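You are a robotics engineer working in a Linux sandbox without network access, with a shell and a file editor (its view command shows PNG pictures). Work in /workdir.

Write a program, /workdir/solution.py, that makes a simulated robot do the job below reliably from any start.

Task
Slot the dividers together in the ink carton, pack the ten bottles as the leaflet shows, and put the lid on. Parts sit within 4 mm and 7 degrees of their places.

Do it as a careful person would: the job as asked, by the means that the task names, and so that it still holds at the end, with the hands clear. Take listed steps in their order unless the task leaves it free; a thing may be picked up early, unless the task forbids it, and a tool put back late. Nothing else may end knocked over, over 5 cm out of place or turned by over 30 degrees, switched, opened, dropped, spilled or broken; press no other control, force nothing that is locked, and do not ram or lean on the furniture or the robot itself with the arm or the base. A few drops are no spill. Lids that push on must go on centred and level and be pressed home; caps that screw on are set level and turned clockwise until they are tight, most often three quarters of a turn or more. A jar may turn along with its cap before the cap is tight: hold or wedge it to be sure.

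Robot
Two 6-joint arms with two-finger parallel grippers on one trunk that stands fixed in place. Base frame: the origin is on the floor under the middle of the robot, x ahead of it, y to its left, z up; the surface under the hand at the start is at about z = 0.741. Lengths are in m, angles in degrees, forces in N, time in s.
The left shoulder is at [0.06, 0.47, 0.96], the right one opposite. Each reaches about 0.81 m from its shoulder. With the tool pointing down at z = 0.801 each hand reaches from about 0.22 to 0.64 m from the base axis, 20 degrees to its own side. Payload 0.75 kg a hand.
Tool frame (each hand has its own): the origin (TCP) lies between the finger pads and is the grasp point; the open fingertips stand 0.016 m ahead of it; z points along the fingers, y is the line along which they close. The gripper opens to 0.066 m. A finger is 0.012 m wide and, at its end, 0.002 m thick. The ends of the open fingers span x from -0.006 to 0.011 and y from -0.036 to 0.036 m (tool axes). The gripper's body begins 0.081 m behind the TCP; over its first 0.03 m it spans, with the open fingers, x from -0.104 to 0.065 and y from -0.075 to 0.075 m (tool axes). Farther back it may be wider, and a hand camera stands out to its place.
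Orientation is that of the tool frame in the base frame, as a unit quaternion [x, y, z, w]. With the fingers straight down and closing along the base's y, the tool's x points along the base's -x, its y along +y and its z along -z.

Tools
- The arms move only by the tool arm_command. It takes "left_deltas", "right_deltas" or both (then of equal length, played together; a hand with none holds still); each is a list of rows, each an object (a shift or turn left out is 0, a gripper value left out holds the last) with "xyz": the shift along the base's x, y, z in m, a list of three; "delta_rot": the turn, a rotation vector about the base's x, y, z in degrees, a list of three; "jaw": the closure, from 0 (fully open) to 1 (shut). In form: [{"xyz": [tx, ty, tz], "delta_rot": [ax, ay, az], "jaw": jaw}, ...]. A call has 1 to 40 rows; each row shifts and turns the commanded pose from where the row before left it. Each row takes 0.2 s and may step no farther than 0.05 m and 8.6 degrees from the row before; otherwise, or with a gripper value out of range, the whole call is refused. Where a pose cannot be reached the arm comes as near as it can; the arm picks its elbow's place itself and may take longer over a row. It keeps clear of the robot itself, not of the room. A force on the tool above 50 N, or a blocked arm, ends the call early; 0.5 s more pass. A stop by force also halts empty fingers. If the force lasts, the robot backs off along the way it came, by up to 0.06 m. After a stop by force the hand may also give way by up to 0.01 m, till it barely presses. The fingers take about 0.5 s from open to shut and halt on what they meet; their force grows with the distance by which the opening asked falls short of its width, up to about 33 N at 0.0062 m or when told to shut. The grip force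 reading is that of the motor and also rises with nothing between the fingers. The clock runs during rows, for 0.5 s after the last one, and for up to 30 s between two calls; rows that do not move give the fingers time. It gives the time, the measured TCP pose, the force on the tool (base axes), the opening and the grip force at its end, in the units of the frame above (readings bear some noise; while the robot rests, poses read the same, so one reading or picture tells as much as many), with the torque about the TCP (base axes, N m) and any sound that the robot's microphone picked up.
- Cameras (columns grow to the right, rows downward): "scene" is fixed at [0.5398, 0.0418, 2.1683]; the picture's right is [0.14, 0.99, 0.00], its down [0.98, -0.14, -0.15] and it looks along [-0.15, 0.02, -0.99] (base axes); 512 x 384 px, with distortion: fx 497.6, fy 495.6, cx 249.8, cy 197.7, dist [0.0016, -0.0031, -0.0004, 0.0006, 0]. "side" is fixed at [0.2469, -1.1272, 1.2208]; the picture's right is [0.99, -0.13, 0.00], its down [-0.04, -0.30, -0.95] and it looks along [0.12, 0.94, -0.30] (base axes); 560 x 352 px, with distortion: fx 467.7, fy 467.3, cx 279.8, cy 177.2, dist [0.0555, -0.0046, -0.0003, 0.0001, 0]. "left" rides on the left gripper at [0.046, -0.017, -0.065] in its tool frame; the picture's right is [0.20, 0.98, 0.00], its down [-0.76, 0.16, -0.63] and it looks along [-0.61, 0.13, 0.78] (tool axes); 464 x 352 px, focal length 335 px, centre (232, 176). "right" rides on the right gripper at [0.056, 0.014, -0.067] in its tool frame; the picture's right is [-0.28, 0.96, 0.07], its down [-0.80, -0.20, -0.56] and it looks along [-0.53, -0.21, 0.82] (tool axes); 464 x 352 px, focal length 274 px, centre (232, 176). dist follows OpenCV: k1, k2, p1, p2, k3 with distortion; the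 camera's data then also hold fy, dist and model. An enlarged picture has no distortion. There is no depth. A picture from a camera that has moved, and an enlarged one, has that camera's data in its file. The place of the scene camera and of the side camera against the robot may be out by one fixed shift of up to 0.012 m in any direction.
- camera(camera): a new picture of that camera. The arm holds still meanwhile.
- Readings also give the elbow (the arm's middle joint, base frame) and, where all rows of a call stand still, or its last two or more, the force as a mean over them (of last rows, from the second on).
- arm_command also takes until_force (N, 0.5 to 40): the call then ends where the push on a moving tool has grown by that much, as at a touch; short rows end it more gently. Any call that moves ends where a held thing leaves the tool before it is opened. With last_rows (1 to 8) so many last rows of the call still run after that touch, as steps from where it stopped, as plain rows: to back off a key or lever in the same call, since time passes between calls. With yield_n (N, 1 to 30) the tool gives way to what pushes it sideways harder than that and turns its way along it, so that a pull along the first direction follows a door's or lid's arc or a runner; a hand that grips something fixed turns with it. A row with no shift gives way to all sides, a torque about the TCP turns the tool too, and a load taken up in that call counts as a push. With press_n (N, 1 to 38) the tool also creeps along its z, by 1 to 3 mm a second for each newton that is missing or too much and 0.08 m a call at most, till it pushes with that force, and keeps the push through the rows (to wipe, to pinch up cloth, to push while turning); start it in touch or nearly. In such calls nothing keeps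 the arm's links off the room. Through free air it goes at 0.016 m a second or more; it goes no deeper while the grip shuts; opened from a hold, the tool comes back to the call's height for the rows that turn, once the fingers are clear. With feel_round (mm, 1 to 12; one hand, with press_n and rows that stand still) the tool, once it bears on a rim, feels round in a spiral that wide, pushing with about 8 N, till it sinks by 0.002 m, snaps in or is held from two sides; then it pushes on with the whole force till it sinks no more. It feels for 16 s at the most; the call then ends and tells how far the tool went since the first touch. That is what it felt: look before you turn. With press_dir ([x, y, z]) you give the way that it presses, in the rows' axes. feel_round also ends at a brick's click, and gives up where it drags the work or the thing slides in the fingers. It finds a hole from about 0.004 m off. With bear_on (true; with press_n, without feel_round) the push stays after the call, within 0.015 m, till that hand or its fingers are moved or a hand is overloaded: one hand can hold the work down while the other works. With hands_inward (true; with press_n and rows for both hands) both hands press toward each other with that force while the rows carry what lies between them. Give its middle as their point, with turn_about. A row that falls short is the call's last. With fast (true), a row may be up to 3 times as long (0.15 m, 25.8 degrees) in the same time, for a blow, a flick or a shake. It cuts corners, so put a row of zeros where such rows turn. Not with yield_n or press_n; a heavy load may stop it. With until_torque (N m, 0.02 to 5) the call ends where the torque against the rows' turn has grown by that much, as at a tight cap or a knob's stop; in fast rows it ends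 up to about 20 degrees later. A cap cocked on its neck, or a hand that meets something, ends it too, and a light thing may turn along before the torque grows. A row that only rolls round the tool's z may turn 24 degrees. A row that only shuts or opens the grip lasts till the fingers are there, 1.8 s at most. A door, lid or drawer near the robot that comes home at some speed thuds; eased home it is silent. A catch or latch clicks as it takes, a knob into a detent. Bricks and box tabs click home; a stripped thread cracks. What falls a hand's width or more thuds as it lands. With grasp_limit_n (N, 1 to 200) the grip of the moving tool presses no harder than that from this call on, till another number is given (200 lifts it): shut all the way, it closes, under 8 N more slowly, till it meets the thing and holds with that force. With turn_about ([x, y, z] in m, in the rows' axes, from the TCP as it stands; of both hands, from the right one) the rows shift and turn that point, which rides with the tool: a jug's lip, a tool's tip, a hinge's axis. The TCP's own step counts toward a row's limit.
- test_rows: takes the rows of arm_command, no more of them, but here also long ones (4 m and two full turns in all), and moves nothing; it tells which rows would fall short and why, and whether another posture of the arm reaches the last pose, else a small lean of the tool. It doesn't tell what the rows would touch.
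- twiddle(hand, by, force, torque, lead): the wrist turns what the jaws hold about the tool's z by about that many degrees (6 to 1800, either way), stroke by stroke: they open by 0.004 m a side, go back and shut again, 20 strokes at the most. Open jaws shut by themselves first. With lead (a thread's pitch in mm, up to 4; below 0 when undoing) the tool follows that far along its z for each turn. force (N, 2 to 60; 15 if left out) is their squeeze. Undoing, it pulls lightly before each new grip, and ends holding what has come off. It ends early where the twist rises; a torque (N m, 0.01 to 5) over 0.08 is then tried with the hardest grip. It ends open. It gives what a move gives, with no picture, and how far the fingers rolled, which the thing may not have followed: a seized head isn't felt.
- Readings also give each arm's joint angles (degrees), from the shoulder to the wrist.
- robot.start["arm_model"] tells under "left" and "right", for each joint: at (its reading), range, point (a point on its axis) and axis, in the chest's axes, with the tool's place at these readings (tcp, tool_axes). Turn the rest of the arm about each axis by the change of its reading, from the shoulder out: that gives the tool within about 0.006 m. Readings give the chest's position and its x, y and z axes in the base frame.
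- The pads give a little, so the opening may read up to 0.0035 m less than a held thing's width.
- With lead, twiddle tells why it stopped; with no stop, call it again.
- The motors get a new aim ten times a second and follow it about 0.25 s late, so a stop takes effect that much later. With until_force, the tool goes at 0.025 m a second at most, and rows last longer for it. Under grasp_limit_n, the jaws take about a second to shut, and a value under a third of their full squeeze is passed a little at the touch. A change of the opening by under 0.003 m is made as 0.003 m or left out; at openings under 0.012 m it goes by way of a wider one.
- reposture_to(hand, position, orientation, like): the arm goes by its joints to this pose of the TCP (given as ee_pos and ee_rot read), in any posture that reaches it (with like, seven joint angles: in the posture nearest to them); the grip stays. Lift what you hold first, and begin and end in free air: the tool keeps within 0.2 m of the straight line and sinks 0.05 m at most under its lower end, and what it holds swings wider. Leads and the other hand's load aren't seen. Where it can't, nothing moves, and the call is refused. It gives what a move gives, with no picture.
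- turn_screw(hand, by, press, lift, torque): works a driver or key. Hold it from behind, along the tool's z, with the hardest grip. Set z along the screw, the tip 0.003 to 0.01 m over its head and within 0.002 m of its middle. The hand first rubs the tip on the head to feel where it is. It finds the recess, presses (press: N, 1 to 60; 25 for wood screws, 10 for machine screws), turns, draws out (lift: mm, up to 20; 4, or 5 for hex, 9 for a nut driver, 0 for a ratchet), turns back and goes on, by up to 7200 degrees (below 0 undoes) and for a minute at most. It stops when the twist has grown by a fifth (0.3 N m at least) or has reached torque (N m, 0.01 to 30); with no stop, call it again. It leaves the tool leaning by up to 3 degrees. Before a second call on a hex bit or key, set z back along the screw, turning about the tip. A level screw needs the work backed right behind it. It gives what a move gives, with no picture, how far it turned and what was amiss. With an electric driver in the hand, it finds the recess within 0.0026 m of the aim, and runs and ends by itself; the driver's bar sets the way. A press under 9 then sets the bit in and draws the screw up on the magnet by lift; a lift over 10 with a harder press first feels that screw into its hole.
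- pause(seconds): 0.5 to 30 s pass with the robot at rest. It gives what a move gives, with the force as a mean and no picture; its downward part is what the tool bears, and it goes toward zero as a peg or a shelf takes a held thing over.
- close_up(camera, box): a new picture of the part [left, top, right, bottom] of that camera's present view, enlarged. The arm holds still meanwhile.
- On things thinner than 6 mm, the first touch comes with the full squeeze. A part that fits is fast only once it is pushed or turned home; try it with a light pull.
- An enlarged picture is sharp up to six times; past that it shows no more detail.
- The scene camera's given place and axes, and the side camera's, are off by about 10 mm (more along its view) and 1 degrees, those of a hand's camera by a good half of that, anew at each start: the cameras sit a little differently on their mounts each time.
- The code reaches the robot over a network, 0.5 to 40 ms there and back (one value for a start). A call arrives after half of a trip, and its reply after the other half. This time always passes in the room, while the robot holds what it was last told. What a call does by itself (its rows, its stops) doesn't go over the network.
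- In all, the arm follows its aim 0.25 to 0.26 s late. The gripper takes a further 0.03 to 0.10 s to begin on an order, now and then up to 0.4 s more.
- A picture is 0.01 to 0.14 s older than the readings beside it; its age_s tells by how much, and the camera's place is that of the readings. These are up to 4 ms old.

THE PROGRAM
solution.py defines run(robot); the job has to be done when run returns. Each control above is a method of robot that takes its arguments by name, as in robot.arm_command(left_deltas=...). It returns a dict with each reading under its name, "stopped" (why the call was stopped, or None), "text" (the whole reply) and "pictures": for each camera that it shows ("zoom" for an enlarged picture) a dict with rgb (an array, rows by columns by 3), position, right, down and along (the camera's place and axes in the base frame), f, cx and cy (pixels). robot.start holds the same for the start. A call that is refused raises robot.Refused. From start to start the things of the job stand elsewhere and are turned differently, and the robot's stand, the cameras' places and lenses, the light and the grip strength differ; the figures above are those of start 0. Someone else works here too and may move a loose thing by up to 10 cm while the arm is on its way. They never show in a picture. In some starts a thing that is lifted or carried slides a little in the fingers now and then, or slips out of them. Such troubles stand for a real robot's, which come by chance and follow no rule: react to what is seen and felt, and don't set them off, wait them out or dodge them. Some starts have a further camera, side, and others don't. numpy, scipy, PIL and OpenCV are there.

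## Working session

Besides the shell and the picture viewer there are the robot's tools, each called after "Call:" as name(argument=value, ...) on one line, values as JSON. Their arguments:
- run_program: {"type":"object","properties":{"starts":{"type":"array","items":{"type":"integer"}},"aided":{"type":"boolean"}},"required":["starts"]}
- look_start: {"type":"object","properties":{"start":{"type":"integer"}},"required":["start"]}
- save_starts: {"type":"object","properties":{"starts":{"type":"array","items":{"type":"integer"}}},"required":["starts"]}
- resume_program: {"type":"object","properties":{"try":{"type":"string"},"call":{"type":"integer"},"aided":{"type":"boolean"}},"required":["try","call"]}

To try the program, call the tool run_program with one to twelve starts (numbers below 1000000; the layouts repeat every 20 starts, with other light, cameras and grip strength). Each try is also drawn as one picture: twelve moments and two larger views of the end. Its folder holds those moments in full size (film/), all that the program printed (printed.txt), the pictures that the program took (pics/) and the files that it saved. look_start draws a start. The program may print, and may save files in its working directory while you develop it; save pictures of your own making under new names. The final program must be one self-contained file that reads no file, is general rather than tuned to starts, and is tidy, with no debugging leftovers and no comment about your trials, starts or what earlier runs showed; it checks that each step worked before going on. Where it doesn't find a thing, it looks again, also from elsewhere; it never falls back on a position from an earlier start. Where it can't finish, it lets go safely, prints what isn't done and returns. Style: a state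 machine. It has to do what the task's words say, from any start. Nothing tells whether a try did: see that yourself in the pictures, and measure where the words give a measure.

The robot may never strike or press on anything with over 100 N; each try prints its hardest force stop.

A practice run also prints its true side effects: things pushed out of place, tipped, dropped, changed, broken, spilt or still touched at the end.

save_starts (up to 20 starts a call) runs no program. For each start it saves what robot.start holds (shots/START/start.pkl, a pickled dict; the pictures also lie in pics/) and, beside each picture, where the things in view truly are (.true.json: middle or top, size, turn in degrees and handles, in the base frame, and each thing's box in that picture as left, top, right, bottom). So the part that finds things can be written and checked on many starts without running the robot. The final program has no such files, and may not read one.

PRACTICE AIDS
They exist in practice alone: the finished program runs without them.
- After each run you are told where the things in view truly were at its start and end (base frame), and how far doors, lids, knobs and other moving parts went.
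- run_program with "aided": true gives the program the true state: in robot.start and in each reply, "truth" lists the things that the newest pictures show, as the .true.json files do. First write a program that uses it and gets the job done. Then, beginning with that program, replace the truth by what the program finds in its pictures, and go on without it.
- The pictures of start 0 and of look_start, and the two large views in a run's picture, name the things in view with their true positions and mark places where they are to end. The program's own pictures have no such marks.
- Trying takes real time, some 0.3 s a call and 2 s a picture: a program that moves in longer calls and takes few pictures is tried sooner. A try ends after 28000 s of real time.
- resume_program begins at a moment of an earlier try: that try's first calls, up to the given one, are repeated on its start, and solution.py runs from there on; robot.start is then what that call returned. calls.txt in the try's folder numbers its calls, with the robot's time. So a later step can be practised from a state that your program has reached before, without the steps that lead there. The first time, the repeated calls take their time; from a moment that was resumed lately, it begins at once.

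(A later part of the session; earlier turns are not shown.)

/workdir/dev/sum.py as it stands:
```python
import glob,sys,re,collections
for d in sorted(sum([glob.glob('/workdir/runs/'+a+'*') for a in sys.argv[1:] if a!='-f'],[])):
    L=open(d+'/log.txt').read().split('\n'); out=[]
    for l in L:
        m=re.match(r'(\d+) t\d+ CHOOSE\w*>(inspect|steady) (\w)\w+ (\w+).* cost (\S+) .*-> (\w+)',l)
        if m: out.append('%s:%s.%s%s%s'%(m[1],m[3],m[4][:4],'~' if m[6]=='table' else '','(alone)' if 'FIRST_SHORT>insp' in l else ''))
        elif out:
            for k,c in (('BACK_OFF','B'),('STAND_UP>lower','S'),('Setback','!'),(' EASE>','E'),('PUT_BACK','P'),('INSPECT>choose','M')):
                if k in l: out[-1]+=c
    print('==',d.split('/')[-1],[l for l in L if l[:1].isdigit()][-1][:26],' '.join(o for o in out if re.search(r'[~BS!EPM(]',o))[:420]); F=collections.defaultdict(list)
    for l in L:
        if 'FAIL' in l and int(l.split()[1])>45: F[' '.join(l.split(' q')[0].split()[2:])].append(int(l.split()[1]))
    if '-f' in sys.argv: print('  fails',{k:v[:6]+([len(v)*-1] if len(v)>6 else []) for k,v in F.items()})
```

Call:
run_program(starts=[609,616,614,703,704,706,707,710,718,719], aided=true)

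```text
start 609: the program ran to its end; ended at 1004 s after 630 calls; force stops 0; side effects: none; picture: runs/036_start609/film.png
truly, at the start (base frame, m): ink carton middle [0.401, 0.13, 0.767], turned -6.0 degrees; long divider middle [0.467, 0.289, 0.772], turned 78.0 degrees; short divider middle [0.333, 0.316, 0.772], turned 79.0 degrees; short divider middle [0.366, 0.309, 0.772], turned 79.0 degrees; short divider middle [0.4, 0.302, 0.772], turned 79.0 degrees; short divider middle [0.433, 0.296, 0.772], turned 79.0 degrees; ink bottle middle [0.318, -0.184, 0.777], turned 2.0 degrees; ink bottle middle [0.268, -0.272, 0.777], turned -175.0 degrees; ink bottle middle [0.551, 0.083, 0.777], turned 23.0 degrees; ink bottle middle [0.321, -0.054, 0.777], turned 152.0 degrees; ink bottle middle [0.486, -0.279, 0.777], turned 44.0 degrees; ink bottle middle [0.257, -0.14, 0.777], turned 69.0 degrees; ink bottle middle [0.427, -0.144, 0.777], turned -149.0 degrees; ink bottle middle [0.414, 0.017, 0.777], turned 34.0 degrees; ink bottle middle [0.259, -0.219, 0.777], turned 87.0 degrees; ink bottle middle [0.263, 0.018, 0.777], turned 5.0 degrees
truly, at the end (base frame, m): ink carton middle [0.296, 0.046, 0.767], turned -90.0 degrees; long divider middle [0.296, 0.045, 0.768], turned 91.0 degrees; short divider middle [0.296, 0.067, 0.768], turned -180.0 degrees; short divider middle [0.296, -0.017, 0.768], turned -179.0 degrees; short divider middle [0.295, 0.108, 0.768], turned -180.0 degrees; short divider middle [0.296, 0.025, 0.768], turned 179.0 degrees; ink bottle middle [0.275, 0.088, 0.781], turned -11.0 degrees; ink bottle middle [0.317, 0.087, 0.781], turned 115.0 degrees; ink bottle middle [0.275, 0.045, 0.781], turned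 14.0 degrees; ink bottle middle [0.275, 0.004, 0.781], turned 133.0 degrees; ink bottle middle [0.319, 0.004, 0.781], turned 64.0 degrees; ink bottle middle [0.316, 0.129, 0.781], turned 17.0 degrees; ink bottle middle [0.274, 0.128, 0.781], turned -159.0 degrees; ink bottle middle [0.318, 0.046, 0.781], turned 24.0 degrees; ink bottle middle [0.277, -0.037, 0.781], turned 87.0 degrees; ink bottle middle [0.319, -0.038, 0.781], turned 29.0 degrees
628 The carton is packed and its lid is on.
packed 16 cpu 83

start 616: the program ran to its end; ended at 990 s after 720 calls; force stops 0; side effects: none; picture: runs/036_start616/film.png
truly, at the start (base frame, m): ink carton middle [0.42, 0.185, 0.76], turned -62.0 degrees; long divider middle [0.419, 0.459, 0.765], turned 69.0 degrees; short divider middle [0.293, 0.509, 0.765], turned 69.0 degrees; short divider middle [0.324, 0.496, 0.765], turned 69.0 degrees; short divider middle [0.356, 0.484, 0.765], turned 69.0 degrees; short divider middle [0.387, 0.472, 0.765], turned 69.0 degrees; ink bottle middle [0.34, -0.346, 0.77], turned -152.0 degrees; ink bottle middle [0.389, -0.062, 0.77], turned -93.0 degrees; ink bottle middle [0.284, -0.112, 0.77], turned -12.0 degrees; ink bottle middle [0.392, -0.174, 0.77], turned -5.0 degrees; ink bottle middle [0.512, -0.016, 0.77], turned -55.0 degrees; ink bottle middle [0.612, -0.122, 0.77], turned -159.0 degrees; ink bottle middle [0.314, 0.052, 0.77], turned 23.0 degrees; ink bottle middle [0.337, -0.073, 0.77], turned -121.0 degrees; ink bottle middle [0.526, -0.175, 0.77], turned -35.0 degrees; ink bottle middle [0.489, -0.358, 0.77], turned 139.0 degrees
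truly, at the end (base frame, m): ink carton middle [0.304, 0.062, 0.76], turned -90.0 degrees; long divider middle [0.304, 0.062, 0.761], turned -91.0 degrees; short divider middle [0.305, 0.083, 0.761], turned -5.0 degrees; short divider middle [0.304, 0.042, 0.761], turned -5.0 degrees; short divider middle [0.303, 0.0, 0.761], turned 0.0 degrees; short divider middle [0.305, 0.124, 0.761], turned -1.0 degrees; ink bottle middle [0.283, 0.104, 0.774], turned 148.0 degrees; ink bottle middle [0.283, 0.145, 0.774], turned 8.0 degrees; ink bottle middle [0.283, 0.063, 0.774], turned -31.0 degrees; ink bottle middle [0.283, 0.02, 0.774], turned -7.0 degrees; ink bottle middle [0.284, -0.021, 0.774], turned -64.0 degrees; ink bottle middle [0.326, 0.103, 0.774], turned -139.0 degrees; ink bottle middle [0.325, 0.145, 0.774], turned 16.0 degrees; ink bottle middle [0.325, 0.061, 0.774], turned -132.0 degrees; ink bottle middle [0.324, 0.02, 0.774], turned -16.0 degrees; ink bottle middle [0.324, -0.02, 0.774], turned 179.0 degrees
670 Setback: the left arm stopped: stopped in row 17 (left hand): the held thing left the tool; the commanded pose is now the measured one.
718 The carton is packed and its lid is on.
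packed 16 cpu 70

start 614: the program ran to its end; ended at 1125 s after 772 calls; force stops 0; side effects: none; picture: runs/036_start614/film.png
truly, at the start (base frame, m): ink carton middle [0.446, 0.028, 0.768], turned -85.0 degrees; long divider middle [0.403, 0.359, 0.773], turned 123.0 degrees; short divider middle [0.288, 0.285, 0.773], turned 123.0 degrees; short divider middle [0.317, 0.303, 0.773], turned 123.0 degrees; short divider middle [0.346, 0.322, 0.773], turned 123.0 degrees; short divider middle [0.374, 0.34, 0.773], turned 123.0 degrees; ink bottle middle [0.447, -0.169, 0.779], turned -138.0 degrees; ink bottle middle [0.297, -0.385, 0.779], turned 131.0 degrees; ink bottle middle [0.464, -0.328, 0.779], turned 54.0 degrees; ink bottle middle [0.393, -0.15, 0.779], turned -86.0 degrees; ink bottle middle [0.29, -0.03, 0.779], turned 24.0 degrees; ink bottle middle [0.587, -0.121, 0.779], turned -98.0 degrees; ink bottle middle [0.304, 0.165, 0.779], turned 136.0 degrees; ink bottle middle [0.341, -0.258, 0.779], turned -59.0 degrees; ink bottle middle [0.51, -0.241, 0.779], turned 174.0 degrees; ink bottle middle [0.554, 0.051, 0.779], turned 70.0 degrees
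truly, at the end (base frame, m): ink carton middle [0.42, 0.056, 0.768], turned -152.0 degrees; long divider middle [0.419, 0.057, 0.769], turned -152.0 degrees; short divider middle [0.401, 0.046, 0.769], turned 118.0 degrees; short divider middle [0.364, 0.027, 0.769], turned 118.0 degrees; short divider middle [0.438, 0.066, 0.769], turned 117.0 degrees; short divider middle [0.474, 0.086, 0.769], turned 118.0 degrees; ink bottle middle [0.503, 0.076, 0.782], turned -80.0 degrees; ink bottle middle [0.446, 0.095, 0.782], turned -111.0 degrees; ink bottle middle [0.43, 0.036, 0.782], turned 131.0 degrees; ink bottle middle [0.393, 0.018, 0.782], turned -48.0 degrees; ink bottle middle [0.337, 0.035, 0.782], turned 23.0 degrees; ink bottle middle [0.466, 0.058, 0.782], turned -60.0 degrees; ink bottle middle [0.484, 0.114, 0.782], turned 154.0 degrees; ink bottle middle [0.411, 0.074, 0.782], turned 79.0 degrees; ink bottle middle [0.373, 0.055, 0.782], turned -137.0 degrees; ink bottle middle [0.357, -0.003, 0.782], turned 78.0 degrees
128 Setback: the carton is not where it was.
148 Setback: the carton is not where it was.
770 The carton is packed and its lid is on.
packed 16 cpu 77

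start 703: the program ran to its end; ended at 1040 s after 773 calls; force stops 0; side effects: none; picture: runs/036_start703/film.png
truly, at the start (base frame, m): ink carton middle [0.377, -0.018, 0.764], turned -6.0 degrees; long divider middle [0.379, 0.218, 0.769], turned 83.0 degrees; short divider middle [0.241, 0.236, 0.769], turned 83.0 degrees; short divider middle [0.276, 0.231, 0.769], turned -96.0 degrees; short divider middle [0.31, 0.227, 0.769], turned 83.0 degrees; short divider middle [0.345, 0.222, 0.769], turned 83.0 degrees; ink bottle middle [0.259, -0.138, 0.775], turned -127.0 degrees; ink bottle middle [0.375, -0.141, 0.775], turned 167.0 degrees; ink bottle middle [0.362, -0.435, 0.775], turned 126.0 degrees; ink bottle middle [0.281, 0.083, 0.775], turned -115.0 degrees; ink bottle middle [0.405, -0.251, 0.775], turned 135.0 degrees; ink bottle middle [0.528, -0.253, 0.775], turned 90.0 degrees; ink bottle middle [0.311, -0.424, 0.775], turned -48.0 degrees; ink bottle middle [0.249, -0.311, 0.775], turned 18.0 degrees; ink bottle middle [0.325, -0.187, 0.775], turned -143.0 degrees; ink bottle middle [0.461, -0.105, 0.775], turned -97.0 degrees
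truly, at the end (base frame, m): ink carton middle [0.329, 0.001, 0.764], turned 29.0 degrees; long divider middle [0.329, 0.002, 0.765], turned -150.0 degrees; short divider middle [0.347, 0.013, 0.765], turned 119.0 degrees; short divider middle [0.31, -0.008, 0.765], turned -61.0 degrees; short divider middle [0.274, -0.029, 0.765], turned 120.0 degrees; short divider middle [0.385, 0.033, 0.765], turned 119.0 degrees; ink bottle middle [0.393, 0.062, 0.779], turned -78.0 degrees; ink bottle middle [0.377, 0.005, 0.779], turned -163.0 degrees; ink bottle middle [0.34, -0.017, 0.779], turned -165.0 degrees; ink bottle middle [0.265, -0.058, 0.779], turned -116.0 degrees; ink bottle middle [0.244, -0.024, 0.779], turned 155.0 degrees; ink bottle middle [0.415, 0.023, 0.779], turned 139.0 degrees; ink bottle middle [0.356, 0.042, 0.779], turned -39.0 degrees; ink bottle middle [0.318, 0.021, 0.779], turned 48.0 degrees; ink bottle middle [0.303, -0.037, 0.779], turned -114.0 degrees; ink bottle middle [0.281, 0.0, 0.779], turned -77.0 degrees
771 The carton is packed and its lid is on.
packed 16 cpu 89

start 704: the program ran to its end; ended at 1003 s after 746 calls; force stops 0; side effects: none; picture: runs/036_start704/film.png
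truly, at the start (base frame, m): ink carton middle [0.466, 0.138, 0.761], turned 83.0 degrees; long divider middle [0.372, 0.425, 0.765], turned -98.0 degrees; short divider middle [0.237, 0.447, 0.765], turned -99.0 degrees; short divider middle [0.271, 0.441, 0.765], turned 81.0 degrees; short divider middle [0.304, 0.436, 0.765], turned 81.0 degrees; short divider middle [0.338, 0.431, 0.765], turned 81.0 degrees; ink bottle middle [0.285, 0.203, 0.771], turned 129.0 degrees; ink bottle middle [0.589, -0.183, 0.771], turned 160.0 degrees; ink bottle middle [0.425, -0.05, 0.771], turned 33.0 degrees; ink bottle middle [0.491, -0.237, 0.771], turned -37.0 degrees; ink bottle middle [0.505, -0.186, 0.771], turned 60.0 degrees; ink bottle middle [0.327, 0.089, 0.771], turned -109.0 degrees; ink bottle middle [0.404, -0.371, 0.771], turned 117.0 degrees; ink bottle middle [0.378, -0.204, 0.771], turned 103.0 degrees; ink bottle middle [0.319, -0.038, 0.771], turned -171.0 degrees; ink bottle middle [0.527, -0.047, 0.771], turned 86.0 degrees
truly, at the end (base frame, m): ink carton middle [0.351, 0.013, 0.761], turned 31.0 degrees; long divider middle [0.352, 0.013, 0.762], turned -150.0 degrees; short divider middle [0.37, 0.023, 0.762], turned 121.0 degrees; short divider middle [0.334, 0.002, 0.762], turned -56.0 degrees; short divider middle [0.297, -0.019, 0.762], turned 122.0 degrees; short divider middle [0.406, 0.045, 0.762], turned 120.0 degrees; ink bottle middle [0.413, 0.074, 0.775], turned 161.0 degrees; ink bottle middle [0.376, 0.053, 0.775], turned -159.0 degrees; ink bottle middle [0.362, -0.005, 0.775], turned 64.0 degrees; ink bottle middle [0.27, -0.011, 0.775], turned 0.0 degrees; ink bottle middle [0.327, -0.027, 0.775], turned 100.0 degrees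; ink bottle middle [0.434, 0.038, 0.775], turned -58.0 degrees; ink bottle middle [0.398, 0.015, 0.775], turned 148.0 degrees; ink bottle middle [0.342, 0.032, 0.775], turned 134.0 degrees; ink bottle middle [0.305, 0.01, 0.775], turned -161.0 degrees; ink bottle middle [0.291, -0.047, 0.775], turned 117.0 degrees
505 Setback: the black bottle is not where it should be.
744 The carton is packed and its lid is on.
packed 16 cpu 86

start 706: the program ran to its end; ended at 1166 s after 838 calls; force stops 0; side effects: none; picture: runs/036_start706/film.png
truly, at the start (base frame, m): ink carton middle [0.437, 0.095, 0.766], turned 130.0 degrees; long divider middle [0.469, 0.339, 0.771], turned 100.0 degrees; short divider middle [0.338, 0.315, 0.771], turned 100.0 degrees; short divider middle [0.371, 0.321, 0.771], turned 100.0 degrees; short divider middle [0.404, 0.327, 0.771], turned 100.0 degrees; short divider middle [0.437, 0.333, 0.771], turned 100.0 degrees; ink bottle middle [0.39, -0.395, 0.776], turned 27.0 degrees; ink bottle middle [0.568, 0.079, 0.776], turned 12.0 degrees; ink bottle middle [0.598, -0.14, 0.776], turned 155.0 degrees; ink bottle middle [0.303, -0.357, 0.776], turned -35.0 degrees; ink bottle middle [0.643, -0.043, 0.776], turned -110.0 degrees; ink bottle middle [0.365, -0.141, 0.776], turned 174.0 degrees; ink bottle middle [0.416, -0.279, 0.776], turned 171.0 degrees; ink bottle middle [0.573, -0.343, 0.776], turned -89.0 degrees; ink bottle middle [0.537, -0.136, 0.776], turned -166.0 degrees; ink bottle middle [0.526, -0.057, 0.776], turned -144.0 degrees
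truly, at the end (base frame, m): ink carton middle [0.34, 0.039, 0.766], turned 90.0 degrees; long divider middle [0.341, 0.038, 0.767], turned 90.0 degrees; short divider middle [0.341, 0.059, 0.767], turned 176.0 degrees; short divider middle [0.341, 0.018, 0.767], turned 178.0 degrees; short divider middle [0.341, -0.023, 0.767], turned -177.0 degrees; short divider middle [0.341, 0.1, 0.767], turned -177.0 degrees; ink bottle middle [0.361, 0.081, 0.78], turned -3.0 degrees; ink bottle middle [0.362, 0.121, 0.78], turned 2.0 degrees; ink bottle middle [0.319, 0.039, 0.78], turned 164.0 degrees; ink bottle middle [0.319, -0.001, 0.78], turned -25.0 degrees; ink bottle middle [0.321, -0.043, 0.78], turned -9.0 degrees; ink bottle middle [0.321, 0.12, 0.78], turned 84.0 degrees; ink bottle middle [0.32, 0.08, 0.78], turned 141.0 degrees; ink bottle middle [0.361, 0.038, 0.78], turned -59.0 degrees; ink bottle middle [0.361, -0.001, 0.78], turned -156.0 degrees; ink bottle middle [0.36, -0.043, 0.78], turned -133.0 degrees
836 The carton is packed and its lid is on.
packed 16 cpu 88

start 707: the program ran to its end; ended at 1042 s after 682 calls; force stops 0; side effects: none; picture: runs/036_start707/film.png
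truly, at the start (base frame, m): ink carton middle [0.384, 0.141, 0.779], turned -176.0 degrees; long divider middle [0.392, 0.364, 0.784], turned 95.0 degrees; short divider middle [0.253, 0.353, 0.784], turned -85.0 degrees; short divider middle [0.288, 0.356, 0.784], turned 95.0 degrees; short divider middle [0.323, 0.359, 0.784], turned 95.0 degrees; short divider middle [0.358, 0.361, 0.784], turned 95.0 degrees; ink bottle middle [0.601, -0.27, 0.79], turned 102.0 degrees; ink bottle middle [0.472, 0.0, 0.79], turned -147.0 degrees; ink bottle middle [0.472, 0.065, 0.79], turned -117.0 degrees; ink bottle middle [0.321, -0.075, 0.79], turned 113.0 degrees; ink bottle middle [0.453, -0.174, 0.79], turned -71.0 degrees; ink bottle middle [0.42, -0.086, 0.79], turned -148.0 degrees; ink bottle middle [0.448, -0.339, 0.79], turned -113.0 degrees; ink bottle middle [0.426, -0.46, 0.79], turned -124.0 degrees; ink bottle middle [0.33, -0.295, 0.79], turned -139.0 degrees; ink bottle middle [0.573, -0.164, 0.79], turned -62.0 degrees
truly, at the end (base frame, m): ink carton middle [0.304, 0.061, 0.779], turned 91.0 degrees; long divider middle [0.304, 0.062, 0.78], turned 91.0 degrees; short divider middle [0.304, 0.083, 0.78], turned 1.0 degrees; short divider middle [0.305, 0.041, 0.78], turned 176.0 degrees; short divider middle [0.304, -0.002, 0.78], turned -179.0 degrees; short divider middle [0.303, 0.126, 0.78], turned -177.0 degrees; ink bottle middle [0.282, 0.146, 0.793], turned 112.0 degrees; ink bottle middle [0.324, 0.147, 0.793], turned -146.0 degrees; ink bottle middle [0.326, 0.062, 0.793], turned -127.0 degrees; ink bottle middle [0.326, 0.02, 0.793], turned 114.0 degrees; ink bottle middle [0.283, 0.018, 0.793], turned -70.0 degrees; ink bottle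 middle [0.282, 0.103, 0.793], turned -158.0 degrees; ink bottle middle [0.325, 0.105, 0.793], turned -103.0 degrees; ink bottle middle [0.283, 0.062, 0.793], turned -104.0 degrees; ink bottle middle [0.284, -0.026, 0.793], turned -129.0 degrees; ink bottle middle [0.326, -0.024, 0.793], turned -52.0 degrees
680 The carton is packed and its lid is on.
packed 16 cpu 81

start 710: the program ran to its end; ended at 1210 s after 836 calls; force stops 0; side effects: none; picture: runs/036_start710/film.png
truly, at the start (base frame, m): ink carton middle [0.504, 0.229, 0.762], turned 127.0 degrees; long divider middle [0.406, 0.444, 0.767], turned 95.0 degrees; short divider middle [0.268, 0.431, 0.767], turned 95.0 degrees; short divider middle [0.302, 0.434, 0.767], turned 95.0 degrees; short divider middle [0.337, 0.438, 0.767], turned 95.0 degrees; short divider middle [0.371, 0.441, 0.767], turned 95.0 degrees; ink bottle middle [0.339, 0.046, 0.773], turned -148.0 degrees; ink bottle middle [0.362, -0.138, 0.773], turned 91.0 degrees; ink bottle middle [0.406, -0.264, 0.773], turned -127.0 degrees; ink bottle middle [0.576, -0.01, 0.773], turned 153.0 degrees; ink bottle middle [0.415, 0.039, 0.773], turned -154.0 degrees; ink bottle middle [0.522, -0.321, 0.773], turned -117.0 degrees; ink bottle middle [0.439, -0.206, 0.773], turned -111.0 degrees; ink bottle middle [0.484, -0.103, 0.773], turned 149.0 degrees; ink bottle middle [0.495, 0.069, 0.773], turned -75.0 degrees; ink bottle middle [0.345, -0.01, 0.773], turned -62.0 degrees
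truly, at the end (base frame, m): ink carton middle [0.296, 0.043, 0.762], turned 88.0 degrees; long divider middle [0.297, 0.044, 0.763], turned 87.0 degrees; short divider middle [0.296, 0.023, 0.763], turned -7.0 degrees; short divider middle [0.298, 0.065, 0.763], turned 175.0 degrees; short divider middle [0.294, -0.02, 0.763], turned 178.0 degrees; short divider middle [0.299, 0.107, 0.763], turned 178.0 degrees; ink bottle middle [0.321, 0.126, 0.777], turned -140.0 degrees; ink bottle middle [0.32, 0.084, 0.777], turned 69.0 degrees; ink bottle middle [0.276, 0.045, 0.777], turned -109.0 degrees; ink bottle middle [0.271, -0.041, 0.777], turned -90.0 degrees; ink bottle middle [0.316, 0.0, 0.777], turned -145.0 degrees; ink bottle middle [0.279, 0.129, 0.777], turned -129.0 degrees; ink bottle middle [0.276, 0.087, 0.777], turned -113.0 degrees; ink bottle middle [0.318, 0.042, 0.777], turned 157.0 degrees; ink bottle middle [0.314, -0.043, 0.777], turned -76.0 degrees; ink bottle middle [0.273, 0.002, 0.777], turned -83.0 degrees
727 Setback: the black bottle does not sit right.
773 Setback: the red bottle does not sit right.
834 The carton is packed and its lid is on.
packed 16 cpu 103

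start 718: the program ran to its end; ended at 990 s after 648 calls; force stops 0; side effects: none; picture: runs/036_start718/film.png
truly, at the start (base frame, m): ink carton middle [0.462, 0.215, 0.778], turned -73.0 degrees; long divider middle [0.441, 0.465, 0.783], turned 121.0 degrees; short divider middle [0.322, 0.391, 0.783], turned 122.0 degrees; short divider middle [0.352, 0.409, 0.783], turned 122.0 degrees; short divider middle [0.382, 0.428, 0.783], turned 122.0 degrees; short divider middle [0.411, 0.447, 0.783], turned 122.0 degrees; ink bottle middle [0.331, -0.086, 0.789], turned -48.0 degrees; ink bottle middle [0.302, 0.232, 0.789], turned -126.0 degrees; ink bottle middle [0.583, -0.044, 0.789], turned -49.0 degrees; ink bottle middle [0.312, 0.106, 0.789], turned 111.0 degrees; ink bottle middle [0.428, -0.338, 0.789], turned 9.0 degrees; ink bottle middle [0.463, -0.123, 0.789], turned 88.0 degrees; ink bottle middle [0.546, 0.063, 0.789], turned -49.0 degrees; ink bottle middle [0.541, 0.235, 0.789], turned -15.0 degrees; ink bottle middle [0.369, -0.204, 0.789], turned 130.0 degrees; ink bottle middle [0.325, 0.025, 0.789], turned -98.0 degrees
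truly, at the end (base frame, m): ink carton middle [0.327, 0.044, 0.778], turned 90.0 degrees; long divider middle [0.326, 0.043, 0.779], turned 90.0 degrees; short divider middle [0.327, 0.022, 0.779], turned -180.0 degrees; short divider middle [0.326, 0.065, 0.779], turned -179.0 degrees; short divider middle [0.327, -0.021, 0.779], turned -180.0 degrees; short divider middle [0.326, 0.108, 0.779], turned 180.0 degrees; ink bottle middle [0.349, 0.085, 0.793], turned -111.0 degrees; ink bottle middle [0.349, 0.131, 0.793], turned -136.0 degrees; ink bottle middle [0.305, 0.044, 0.793], turned -48.0 degrees; ink bottle middle [0.349, 0.001, 0.793], turned 113.0 degrees; ink bottle middle [0.306, -0.044, 0.793], turned 39.0 degrees; ink bottle middle [0.306, 0.085, 0.793], turned 97.0 degrees; ink bottle middle [0.306, 0.13, 0.793], turned -48.0 degrees; ink bottle middle [0.349, 0.043, 0.793], turned -35.0 degrees; ink bottle middle [0.305, 0.001, 0.793], turned 130.0 degrees; ink bottle middle [0.349, -0.042, 0.793], turned -98.0 degrees
646 The carton is packed and its lid is on.
packed 16 cpu 74

start 719: the program ran to its end; ended at 1055 s after 687 calls; force stops 0; side effects: none; picture: runs/036_start719/film.png
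truly, at the start (base frame, m): ink carton middle [0.547, 0.117, 0.766], turned 8.0 degrees; long divider middle [0.512, 0.364, 0.771], turned 77.0 degrees; short divider middle [0.377, 0.394, 0.771], turned 77.0 degrees; short divider middle [0.411, 0.387, 0.771], turned 77.0 degrees; short divider middle [0.444, 0.379, 0.771], turned 77.0 degrees; short divider middle [0.478, 0.372, 0.771], turned 76.0 degrees; ink bottle middle [0.555, -0.079, 0.776], turned 124.0 degrees; ink bottle middle [0.641, -0.075, 0.776], turned 69.0 degrees; ink bottle middle [0.388, 0.004, 0.776], turned -42.0 degrees; ink bottle middle [0.361, -0.382, 0.776], turned 7.0 degrees; ink bottle middle [0.57, -0.241, 0.776], turned -18.0 degrees; ink bottle middle [0.405, -0.233, 0.776], turned -13.0 degrees; ink bottle middle [0.631, -0.365, 0.776], turned -171.0 degrees; ink bottle middle [0.419, -0.106, 0.776], turned 54.0 degrees; ink bottle middle [0.517, -0.143, 0.776], turned -163.0 degrees; ink bottle middle [0.504, -0.23, 0.776], turned -112.0 degrees
truly, at the end (base frame, m): ink carton middle [0.368, 0.143, 0.766], turned -89.0 degrees; long divider middle [0.368, 0.143, 0.767], turned 92.0 degrees; short divider middle [0.368, 0.163, 0.767], turned -178.0 degrees; short divider middle [0.368, 0.122, 0.767], turned 2.0 degrees; short divider middle [0.37, 0.08, 0.767], turned 2.0 degrees; short divider middle [0.366, 0.206, 0.767], turned -179.0 degrees; ink bottle middle [0.345, 0.226, 0.78], turned 166.0 degrees; ink bottle middle [0.387, 0.185, 0.78], turned 91.0 degrees; ink bottle middle [0.388, 0.143, 0.78], turned -30.0 degrees; ink bottle middle [0.392, 0.059, 0.78], turned 107.0 degrees; ink bottle middle [0.391, 0.102, 0.78], turned 23.0 degrees; ink bottle middle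 [0.387, 0.227, 0.78], turned 80.0 degrees; ink bottle middle [0.346, 0.184, 0.78], turned 140.0 degrees; ink bottle middle [0.347, 0.143, 0.78], turned 154.0 degrees; ink bottle middle [0.348, 0.1, 0.78], turned -131.0 degrees; ink bottle middle [0.349, 0.058, 0.78], turned -90.0 degrees
685 The carton is packed and its lid is on.
packed 16 cpu 69
```

```bash
cd /workdir/dev; python3 sum.py 036; python3 fin.py 036; for s in 616 710 706; do echo == $s; grep -E "STRAY|RECENTRE|VERIFY|LOWER>|INSPECT>choose|REVIEW|PRINT" ../runs/036_start$s/log.txt | grep -B2 -A5 STRAY | cut -c1-130 | head -48; done
```

```text
== 036_start609 628 t1004 FINISH>report  42:r.blue~ 62:l.blue~ 83:l.cart~ 478:r.blueM 480:l.redM 483:r.blueM 486:l.redM 489:r.blueM 492:l.redM 521:l.redM 584:l.redM
== 036_start614 770 t1125 FINISH>report  41:r.blue~ 62:r.cart~ 82:l.longBB!! 364:r.red~ 521:l.redM 598:l.redM 601:l.blacM 631:l.redM 729:l.redM 731:l.blacM
== 036_start616 718 t990 FINISH>report  43:l.red~ 66:l.cart~ 659:l.lid!
== 036_start703 771 t1040 FINISH>report  42:l.cart~ 422:l.blueM 734:r.redM
== 036_start704 744 t1003 FINISH>report  44:r.blue~ 66:l.cart~ 97:l.longSSSS 496:r.blacM 498:r.blac~! 623:r.blueM 654:r.blueM 706:r.blueM
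== 036_start706 836 t1166 FINISH>report  42:l.cart~ 273:l.blueM 339:l.blueM 369:l.blueM 403:l.blueM 489:l.blacM 556:l.blacM 593:l.blacM 596:r.red~
== 036_start707 680 t1042 FINISH>report  43:l.cart~ 62:l.longS 213:l.shorEB 481:l.redM 560:l.redM
== 036_start710 834 t1210 FINISH>report  43:l.blue~ 64:r.red~ 87:l.cart~ 107:l.longS 199:l.shorEB 682:l.blueM 708:l.blac! 755:r.red!
== 036_start718 646 t990 FINISH>report  42:r.red~ 62:l.red~ 84:r.blue~ 105:l.cart~ 442:l.blueM 472:l.blueM 506:l.blueM 536:l.blueM 567:l.blueM 602:l.blueM
== 036_start719 685 t1055 FINISH>report  42:l.cart~ 63:l.longSS 249:r.blue~ 306:r.blue~ 354:r.blue~ 403:r.blue~ 484:l.blueM 514:l.blueM 545:l.blueM 579:l.blueM 613:l.blueM
609 15 bottles max 2.3 tilt 0 long ['1.0/1'] short 1.4/0 0.0/0 0.0/-1 0.0/1
614 15 bottles max 1.5 tilt 1 long ['1.4/0'] short 1.4/0 0.5/-1 0.6/0 0.8/0
616 15 bottles max 1.2 tilt 1 long ['0.0/-1'] short 1.0/-1 1.0/-5 0.7/-5 1.0/0
703 15 bottles max 2.4 tilt 2 long ['1.0/1'] short 1.5/1 1.4/0 1.8/0 0.9/0
704 15 bottles max 2.1 tilt 0 long ['1.0/-1'] short 0.4/1 0.9/3 1.3/0 1.3/-1
706 15 bottles max 1.9 tilt 1 long ['1.4/0'] short 1.1/3 1.1/-2 1.1/-4 1.1/3
707 15 bottles max 1.6 tilt 1 long ['1.0/0'] short 1.8/0 1.6/-5 0.6/0 0.6/2
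710 15 bottles max 1.8 tilt 2 long ['1.4/-1'] short 0.6/0 1.4/-5 1.5/-3 0.9/0
718 15 bottles max 2.3 tilt 0 long ['1.4/0'] short 0.3/0 0.4/0 1.2/1 1.2/0
719 15 bottles max 1.6 tilt 2 long ['0.0/1'] short 0.9/0 1.1/1 0.4/1 0.9/1
== 616
311 t460 LOWER>release est [-1 1.9 0.7 0 0.5 0.3] true-est [-0.9 0.6 -0.6] tilt 1
315 t464 VERIFY>choose est [-0.9 1.9 0.2 0 0 0] true-est [-0.5 0.2 -0.1] tilt 0
315 t464 CHOOSE_STRAY>inspect left red bottle cost 1.1 at [290.5 142.6] -> seat [-82.7 -20.8 50] q [-52.2 23.6 107.8 -5.3 51.5 -15
328 t479 RECENTRE>lower 
329 t480 LOWER>release est [-1.1 1.7 0.6 -0.3 0.7 0.2] true-est [0.2 0.1 -0.5] tilt 0
333 t484 VERIFY>choose est [-0.4 1.6 0.4 -0.1 0 0] true-est [0 1.2 -0.3] tilt 0
333 t484 CHOOSE_STRAY>inspect left red bottle cost 1.1 at [289.7 143.9] -> seat [-82.7 -20.8 50] q [-52.1 23.3 108.2 -5.3 51.3 -15
345 t495 RECENTRE>lower 
346 t496 LOWER>release est [1.3 -0.6 0.4 -0.5 0.3 0.2] true-est [0.1 1.1 -0.3] tilt 0
350 t500 VERIFY>choose est [1.5 -0.5 0.4 -0.1 0.1 0] true-est [0.2 1.2 -0.4] tilt 0
350 t500 CHOOSE_STRAY>inspect left red bottle cost 0.9 at [288.1 142.3] -> seat [-82.7 -20.8 50] q [-52.6 21 112.5 -3.4 44.5 -16.8
363 t512 RECENTRE>lower 
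364 t512 LOWER>release est [-0.9 -0.8 0.5 -0.1 0.5 0.3] true-est [0.2 0.6 -0.4] tilt 0
368 t516 VERIFY>choose est [-0.1 -0.6 0.4 0 0 0] true-est [-0.2 0.4 -0.3] tilt 0
391 t552 LOWER>release est [0.5 1.3 0.2 0.1 0.3 0] true-est [-0.4 0 -0.1] tilt 1
395 t556 VERIFY>choose est [0 0.7 0.1 0 0 0] true-est [0.3 0.4 -0.1] tilt 0
--
452 t624 LOWER>release est [0.3 0.4 -0.5 -0.4 -0.1 -0.4] true-est [1.8 -1.5 0.6] tilt 0
456 t628 VERIFY>choose est [1.4 -0.8 0.1 0 0 0] true-est [0.5 0 0] tilt 0
456 t628 CHOOSE_STRAY>inspect left black bottle cost 0.4 at [329 59] -> seat [0 20.8 40] q [-54.4 31.9 93.3 -3.8 47.7 -8.1] tilt 1
470 t653 RECENTRE>lower 
470 t653 LOWER>release est [-0.4 -0.2 0.6 0 -0.1 0.2] true-est [0.5 0.4 -0.5] tilt 0
474 t657 VERIFY>choose est [0.1 -0.1 0.1 0 0 0] true-est [-0.1 0.3 -0.1] tilt 0
500 t696 LOWER>release est [-2.1 0 0.2 -0.1 0 0.1] true-est [0.1 -0.2 -0.1] tilt 0
504 t701 VERIFY>choose est [-2.4 0 0.2 0 0 0] true-est [-0.5 -0.2 -0.1] tilt 0
504 t701 CHOOSE_STRAY>inspect left black bottle cost 1 at [288.2 63.2] -> seat [0 -20.8 50] q [-58.1 33.7 89.3 -5.3 59.8 -20.9] ti
518 t727 RECENTRE>lower 
519 t728 LOWER>release est [-0.9 -1.1 0.6 -0.3 0.9 0.1] true-est [0.3 -0.3 -0.5] tilt 1
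523 t732 VERIFY>choose est [-0.8 -0.9 0.4 -0.1 0.1 0] true-est [-0.2 0.6 -0.4] tilt 0
550 t770 LOWER>release est [0.4 -0.4 0.6 -0.1 -0.3 -0.2] true-est [-0.5 -0.5 0.4] tilt 0
554 t774 VERIFY>choose est [0 -0.7 0.4 0 0 0] true-est [-0.3 -0.1 -0.3] tilt 0
--
636 t870 VERIFY>choose est [-0.1 1.3 0.3 0 0 0] true-est [0.5 -0.3 -0.2] tilt 0
641 t890 REVIEW>choose 
641 t890 CHOOSE_STRAY>inspect left blue bottle cost 0.7 at [289.1 21.4] -> seat [41.3 -20.8 50] q [-61.2 36.9 83.5 -2.9 57.9 -25.4
655 t905 RECENTRE>lower 
655 t905 LOWER>release est [-0.4 -0.1 0.8 0.1 0.4 0.2] true-est [-0.2 0 -0.7] tilt 1
659 t909 VERIFY>choose est [-0.1 0 0.4 -0.1 0.1 0] true-est [-0.3 -0.3 -0.3] tilt 0
PRINT 670 Setback: the left arm stopped: stopped in row 17 (left hand): the held thing left the tool; the commanded pose is now th
711 t977 LOWER>release est [0.6 -0.3 1.4 0.3 0.2 0.1]
== 710
369 t599 LOWER>release est [-1.1 -0.8 0.5 -0.4 0.3 0.2] true-est [-0.9 1.1 0.3] tilt 1
373 t603 VERIFY>choose est [-1.7 0 0.2 0 0 0] true-est [-0.1 -0.4 0.6] tilt 0
373 t603 CHOOSE_STRAY>inspect left blue bottle cost 0.9 at [283.7 129.6] -> seat [-84.6 -21.3 40] q [-59.2 21.9 110.1 3.6 42.3 -12
384 t626 RECENTRE>lower 
385 t627 LOWER>release est [0.6 1.2 0.6 -0.7 0.1 0.5] true-est [-0.5 0.6 0.2] tilt 1
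389 t631 VERIFY>choose est [1 1.5 0.3 -0.1 0 0] true-est [0.2 0.8 0.4] tilt 0
389 t631 CHOOSE_STRAY>inspect left blue bottle cost 0.8 at [285.7 128] -> seat [-84.6 -21.3 40] q [-59 21.8 110.2 3.6 42.3 -11.9] 
402 t643 RECENTRE>lower 
403 t644 LOWER>release est [-0.5 0.4 0.6 -0.3 0.4 0.1] true-est [0.4 1.7 0.1] tilt 0
407 t648 VERIFY>choose est [0 1 0.2 -0.1 0 0] true-est [0.3 1.2 0.5] tilt 0
437 t688 LOWER>release est [0.7 -0.6 -0.2 -0.3 -0.3 0] true-est [0.6 0.2 0.9] tilt 0
441 t692 VERIFY>choose est [0.3 -0.4 0.4 0 0 0] true-est [0.7 1.1 0.3] tilt 0
468 t721 LOWER>release est [1.9 -0.1 -0.4 -0.1 -0.4 -0.4] true-est [-0.1 0.2 1.2] tilt 0
472 t725 VERIFY>choose est [1.4 0.2 0.2 0 0 0] true-est [1 1.1 0.5] tilt 0
472 t725 CHOOSE_STRAY>inspect left blue bottle cost 0.6 at [324.6 82.7] -> seat [-42.3 21.3 50] q [-57.5 33.3 89.3 2.9 56.6 -20] t
486 t751 RECENTRE>lower 
487 t752 LOWER>release est [0.3 0.1 0.9 -0.3 0.2 0] true-est [0 0.9 -0.1] tilt 0
491 t756 VERIFY>choose est [0.4 0.9 0.4 -0.1 0 0] true-est [-0.1 1.3 0.4] tilt 0
519 t794 LOWER>release est [0.2 0 1 -0.1 0 -0.1] true-est [1 0.8 1.8] tilt 1
523 t798 VERIFY>choose est [0 0.3 0.2 0 0 0] true-est [1.2 0.5 0.6] tilt 0
--
678 t1004 LOWER>release est [0.2 0 1 -0.1 0.1 -0.2] true-est [0 -0.8 0.8] tilt 0
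682 t1008 VERIFY>choose est [0.2 -0.2 0.2 0 0 0] true-est [0.1 -0.4 0.6] tilt 0
682 t1008 CHOOSE_STRAY>inspect left blue bottle cost 0.8 at [283.2 84] -> seat [-42.3 -21.3 40] q [-62.3 27 100.9 3.9 46.4 -15.2] 
685 t1022 INSPECT>choose 
685 t1022 CHOOSE_STRAY>inspect left black bottle cost 0.9 at [281.2 45.2] -> seat [0 -21.3 40] q [-64.9 32.6 90.7 4.1 51 -18.1] ti
699 t1037 RECENTRE>lower 
700 t1037 LOWER>release est [-0.4 -0.6 0.5 0.3 -0.1 -0.1] true-est [0.1 1 0.2] tilt 1
704 t1041 VERIFY>choose est [-1 0.2 0.3 0 0 0] true-est [-0.3 1 0.5] tilt 0
708 t1050 REVIEW>choose 
708 t1050 CHOOSE_STRAY>inspect left black bottle cost 0.8 at [281.4 45.6] -> seat [0 -21.3 50] q [-65.3 32.7 90.6 5.2 51.4 -29.1] 
721 t1064 RECENTRE>lower 
723 t1066 LOWER>release est [1.3 0.1 1.8 -0.5 0.6 0.2] true-est [0.9 1.8 -1] tilt 1
PRINT 727 Setback: the black bottle does not sit right.
740 t1079 CHOOSE_STRAY>inspect right black bottle cost 0.8 at [283.4 40.3] -> seat [0 -21.3 140] q [69.8 43.4 70.7 -5 54.3 25.8] t
750 t1096 RECENTRE>lower 
751 t1097 LOWER>release est [0.8 0.6 0 0.5 0.2 -0.3] true-est [1.8 0.1 0.7] tilt 1
755 t1101 VERIFY>choose est [2.7 0.6 0.2 0 0 0] true-est [1.1 -0.3 0.6] tilt 0
755 t1101 CHOOSE_STRAY>inspect right red bottle cost 0.7 at [279.9 -1.2] -> seat [42.3 -21.3 140] q [67.5 38.8 79.1 -2.6 55.1 22.4
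768 t1116 RECENTRE>lower 
769 t1116 LOWER>release est [-2.7 0.2 1.1 -0.4 -0.8 0.2] true-est [-0.2 1.2 -0.3] tilt 2
PRINT 773 Setback: the red bottle does not sit right.
786 t1130 CHOOSE_STRAY>inspect left red bottle cost 0.9 at [282.4 4.9] -> seat [42.3 -21.3 40] q [-67.3 38.9 78.9 4.3 56.6 -20.5] 
796 t1147 RECENTRE>lower 
797 t1149 LOWER>release est [-0.4 -0.5 0.6 -0.1 0.3 0] true-est [0.7 -0.8 0.1] tilt 0
801 t1153 VERIFY>choose est [-0.4 0 0.4 0 0.1 0] true-est [-0.2 -0.4 0.4] tilt 0
827 t1197 LOWER>release est [-0.6 -0.4 2 -0.1 0.1 0.1]
833 t1203 VERIFY>choose est [-0.1 0.5 1.1 0 -0.1 0.1]
== 706
269 t400 LOWER>release est [0.7 0.7 0.4 0 -0.1 0] true-est [0.4 1.4 -0.2] tilt 0
273 t404 VERIFY>choose est [1 1.2 0.3 0 0 0] true-est [0 0.9 -0.1] tilt 0
273 t404 CHOOSE_STRAY>inspect left blue bottle cost 0.5 at [371.4 120.3] -> seat [-81.8 20.6 30] q [-47.5 26.7 101.4 -5.7 41.3 13.
275 t406 INSPECT>choose 
299 t446 LOWER>release est [-0.5 -1 0 -0.1 -0.3 0.2] true-est [-0.7 0.5 0.2] tilt 0
303 t451 VERIFY>choose est [-1.2 -0.8 0.1 0 0 0] true-est [-0.3 0.5 0.1] tilt 0
303 t451 CHOOSE_STRAY>inspect left blue bottle cost 1.2 at [325.8 121.5] -> seat [-81.8 -20.6 40] q [-52.7 27.7 99 -2.7 52.5 -3.9]
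317 t475 RECENTRE>lower 
318 t476 LOWER>release est [0.5 -1.9 0 -0.9 0.9 -0.5] true-est [0.5 -0.1 0.2] tilt 0
322 t480 VERIFY>choose est [1.4 -1.3 0.3 0 0.1 0] true-est [0.1 -0.1 -0.1] tilt 0
322 t480 CHOOSE_STRAY>inspect left blue bottle cost 1.1 at [325.7 120] -> seat [-81.8 -20.6 40] q [-52.6 27.6 99.2 -2.7 52.5 -3.8]
334 t491 RECENTRE>lower 
335 t492 LOWER>release est [0.4 1.1 0.6 -0.3 0.5 0.4] true-est [-0.2 0.6 -0.3] tilt 0
339 t496 VERIFY>choose est [0.9 1.1 0.3 0 0 0] true-est [-0.4 0.7 0] tilt 0
339 t496 CHOOSE_STRAY>inspect left blue bottle cost 1.1 at [327.4 120.4] -> seat [-81.8 -20.6 50] q [-52.6 27.5 99.3 -2.7 52.4 -14
341 t498 INSPECT>choose 
365 t533 LOWER>release est [0.4 0.1 0 0 0.2 -0.3] true-est [0 0.1 0.2] tilt 1
369 t537 VERIFY>choose est [0.1 -0.2 0.3 0 0 0] true-est [0.5 0.4 -0.1] tilt 0
369 t537 CHOOSE_STRAY>inspect left blue bottle cost 0.9 at [367.1 120.2] -> seat [-81.8 20.6 40] q [-48.6 31.4 92.2 -2.7 55.6 0.1]
372 t551 INSPECT>choose 
399 t588 LOWER>release est [-0.6 1 0 0 0.1 0] true-est [-0.2 0.2 0.2] tilt 0
403 t592 VERIFY>choose est [-1.4 0.9 0.1 0 0 0] true-est [0.7 0.3 0.1] tilt 0
403 t592 CHOOSE_STRAY>inspect left blue bottle cost 1.1 at [367.2 120.5] -> seat [-81.8 20.6 40] q [-48.6 31.4 92.3 -2.7 55.5 -0.1
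406 t606 INSPECT>choose 
406 t606 CHOOSE_STRAY>inspect left blue bottle cost 1.1 at [368.8 82.5] -> seat [-40.9 20.6 40] q [-51.7 33.7 88.1 -2.4 52.4 -3.3]
417 t616 RECENTRE>lower 
418 t618 LOWER>release est [-0.9 -0.6 0 -0.2 -0.2 -0.3] true-est [1.3 -0.3 0.2] tilt 0
422 t621 VERIFY>choose est [-0.6 -0.2 0.2 0 0 0] true-est [0.9 -0.6 0] tilt 0
457 t665 LOWER>release est [1.3 -0.6 0.1 -0.1 -0.5 0] true-est [0.4 -0.1 0.2] tilt 0
461 t669 VERIFY>choose est [0.8 -0.7 0.1 0 0 0] true-est [0.6 0.1 0.1] tilt 0
485 t697 LOWER>release est [-0.7 0.3 0.1 -0.2 -0.3 0] true-est [0.5 -0.8 0.1] tilt 0
489 t701 VERIFY>choose est [-1.5 0.5 0.2 0 0 0] true-est [0.1 -0.8 0] tilt 0
489 t701 CHOOSE_STRAY>inspect left black bottle cost 0.9 at [328.2 40.2] -> seat [0 -20.6 50] q [-58.2 38.8 78.6 -2.7 61.9 -19.6] 
492 t716 INSPECT>choose 
522 t756 LOWER>release est [-1 -0.3 0.1 0.3 0 0.2] true-est [0.5 -0.8 0.1] tilt 1
526 t760 VERIFY>choose est [-0.9 -0.2 0.4 0 0 0] true-est [0.4 -1.1 -0.2] tilt 0
552 t788 LOWER>release est [-0.5 1 0.6 0 0.1 0] true-est [0.1 -1.2 0.6] tilt 0
556 t793 VERIFY>choose est [-0.6 0.4 0.4 0 0 0] true-est [0.4 -0.6 -0.1] tilt 0
556 t793 CHOOSE_STRAY>inspect left black bottle cost 0.7 at [368 38.9] -> seat [0 20.6 40] q [-54.5 39.5 77.3 -2.1 57.4 -6.3] tilt
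559 t807 INSPECT>choose 
589 t847 LOWER>release est [0.4 0.8 -0.2 0.1 -0.2 0.2] true-est [0.4 -0.8 0.5] tilt 0
593 t852 VERIFY>choose est [0.2 0.7 0.3 0 0 0] true-est [0.3 -0.8 -0.1] tilt 0
593 t852 CHOOSE_STRAY>inspect left black bottle cost 0.6 at [368.3 38.7] -> seat [0 20.6 40] q [-54.5 39.5 77.3 -2.1 57.4 -6.2] ti
596 t866 INSPECT>choose 
615 t898 LOWER>release est [2.1 1.1 0.8 0.3 -0.5 0.3]
619 t902 VERIFY>choose est [1.5 0.8 0 0 0 0.2]
642 t931 LOWER>release est [-0.1 -1.9 0 0 -0.1 0.5] true-est [-1.1 -1 0.2] tilt 1
646 t935 VERIFY>choose est [-0.6 -1.8 0.4 0 0 0] true-est [-0.7 -1.2 -0.1] tilt 0
```

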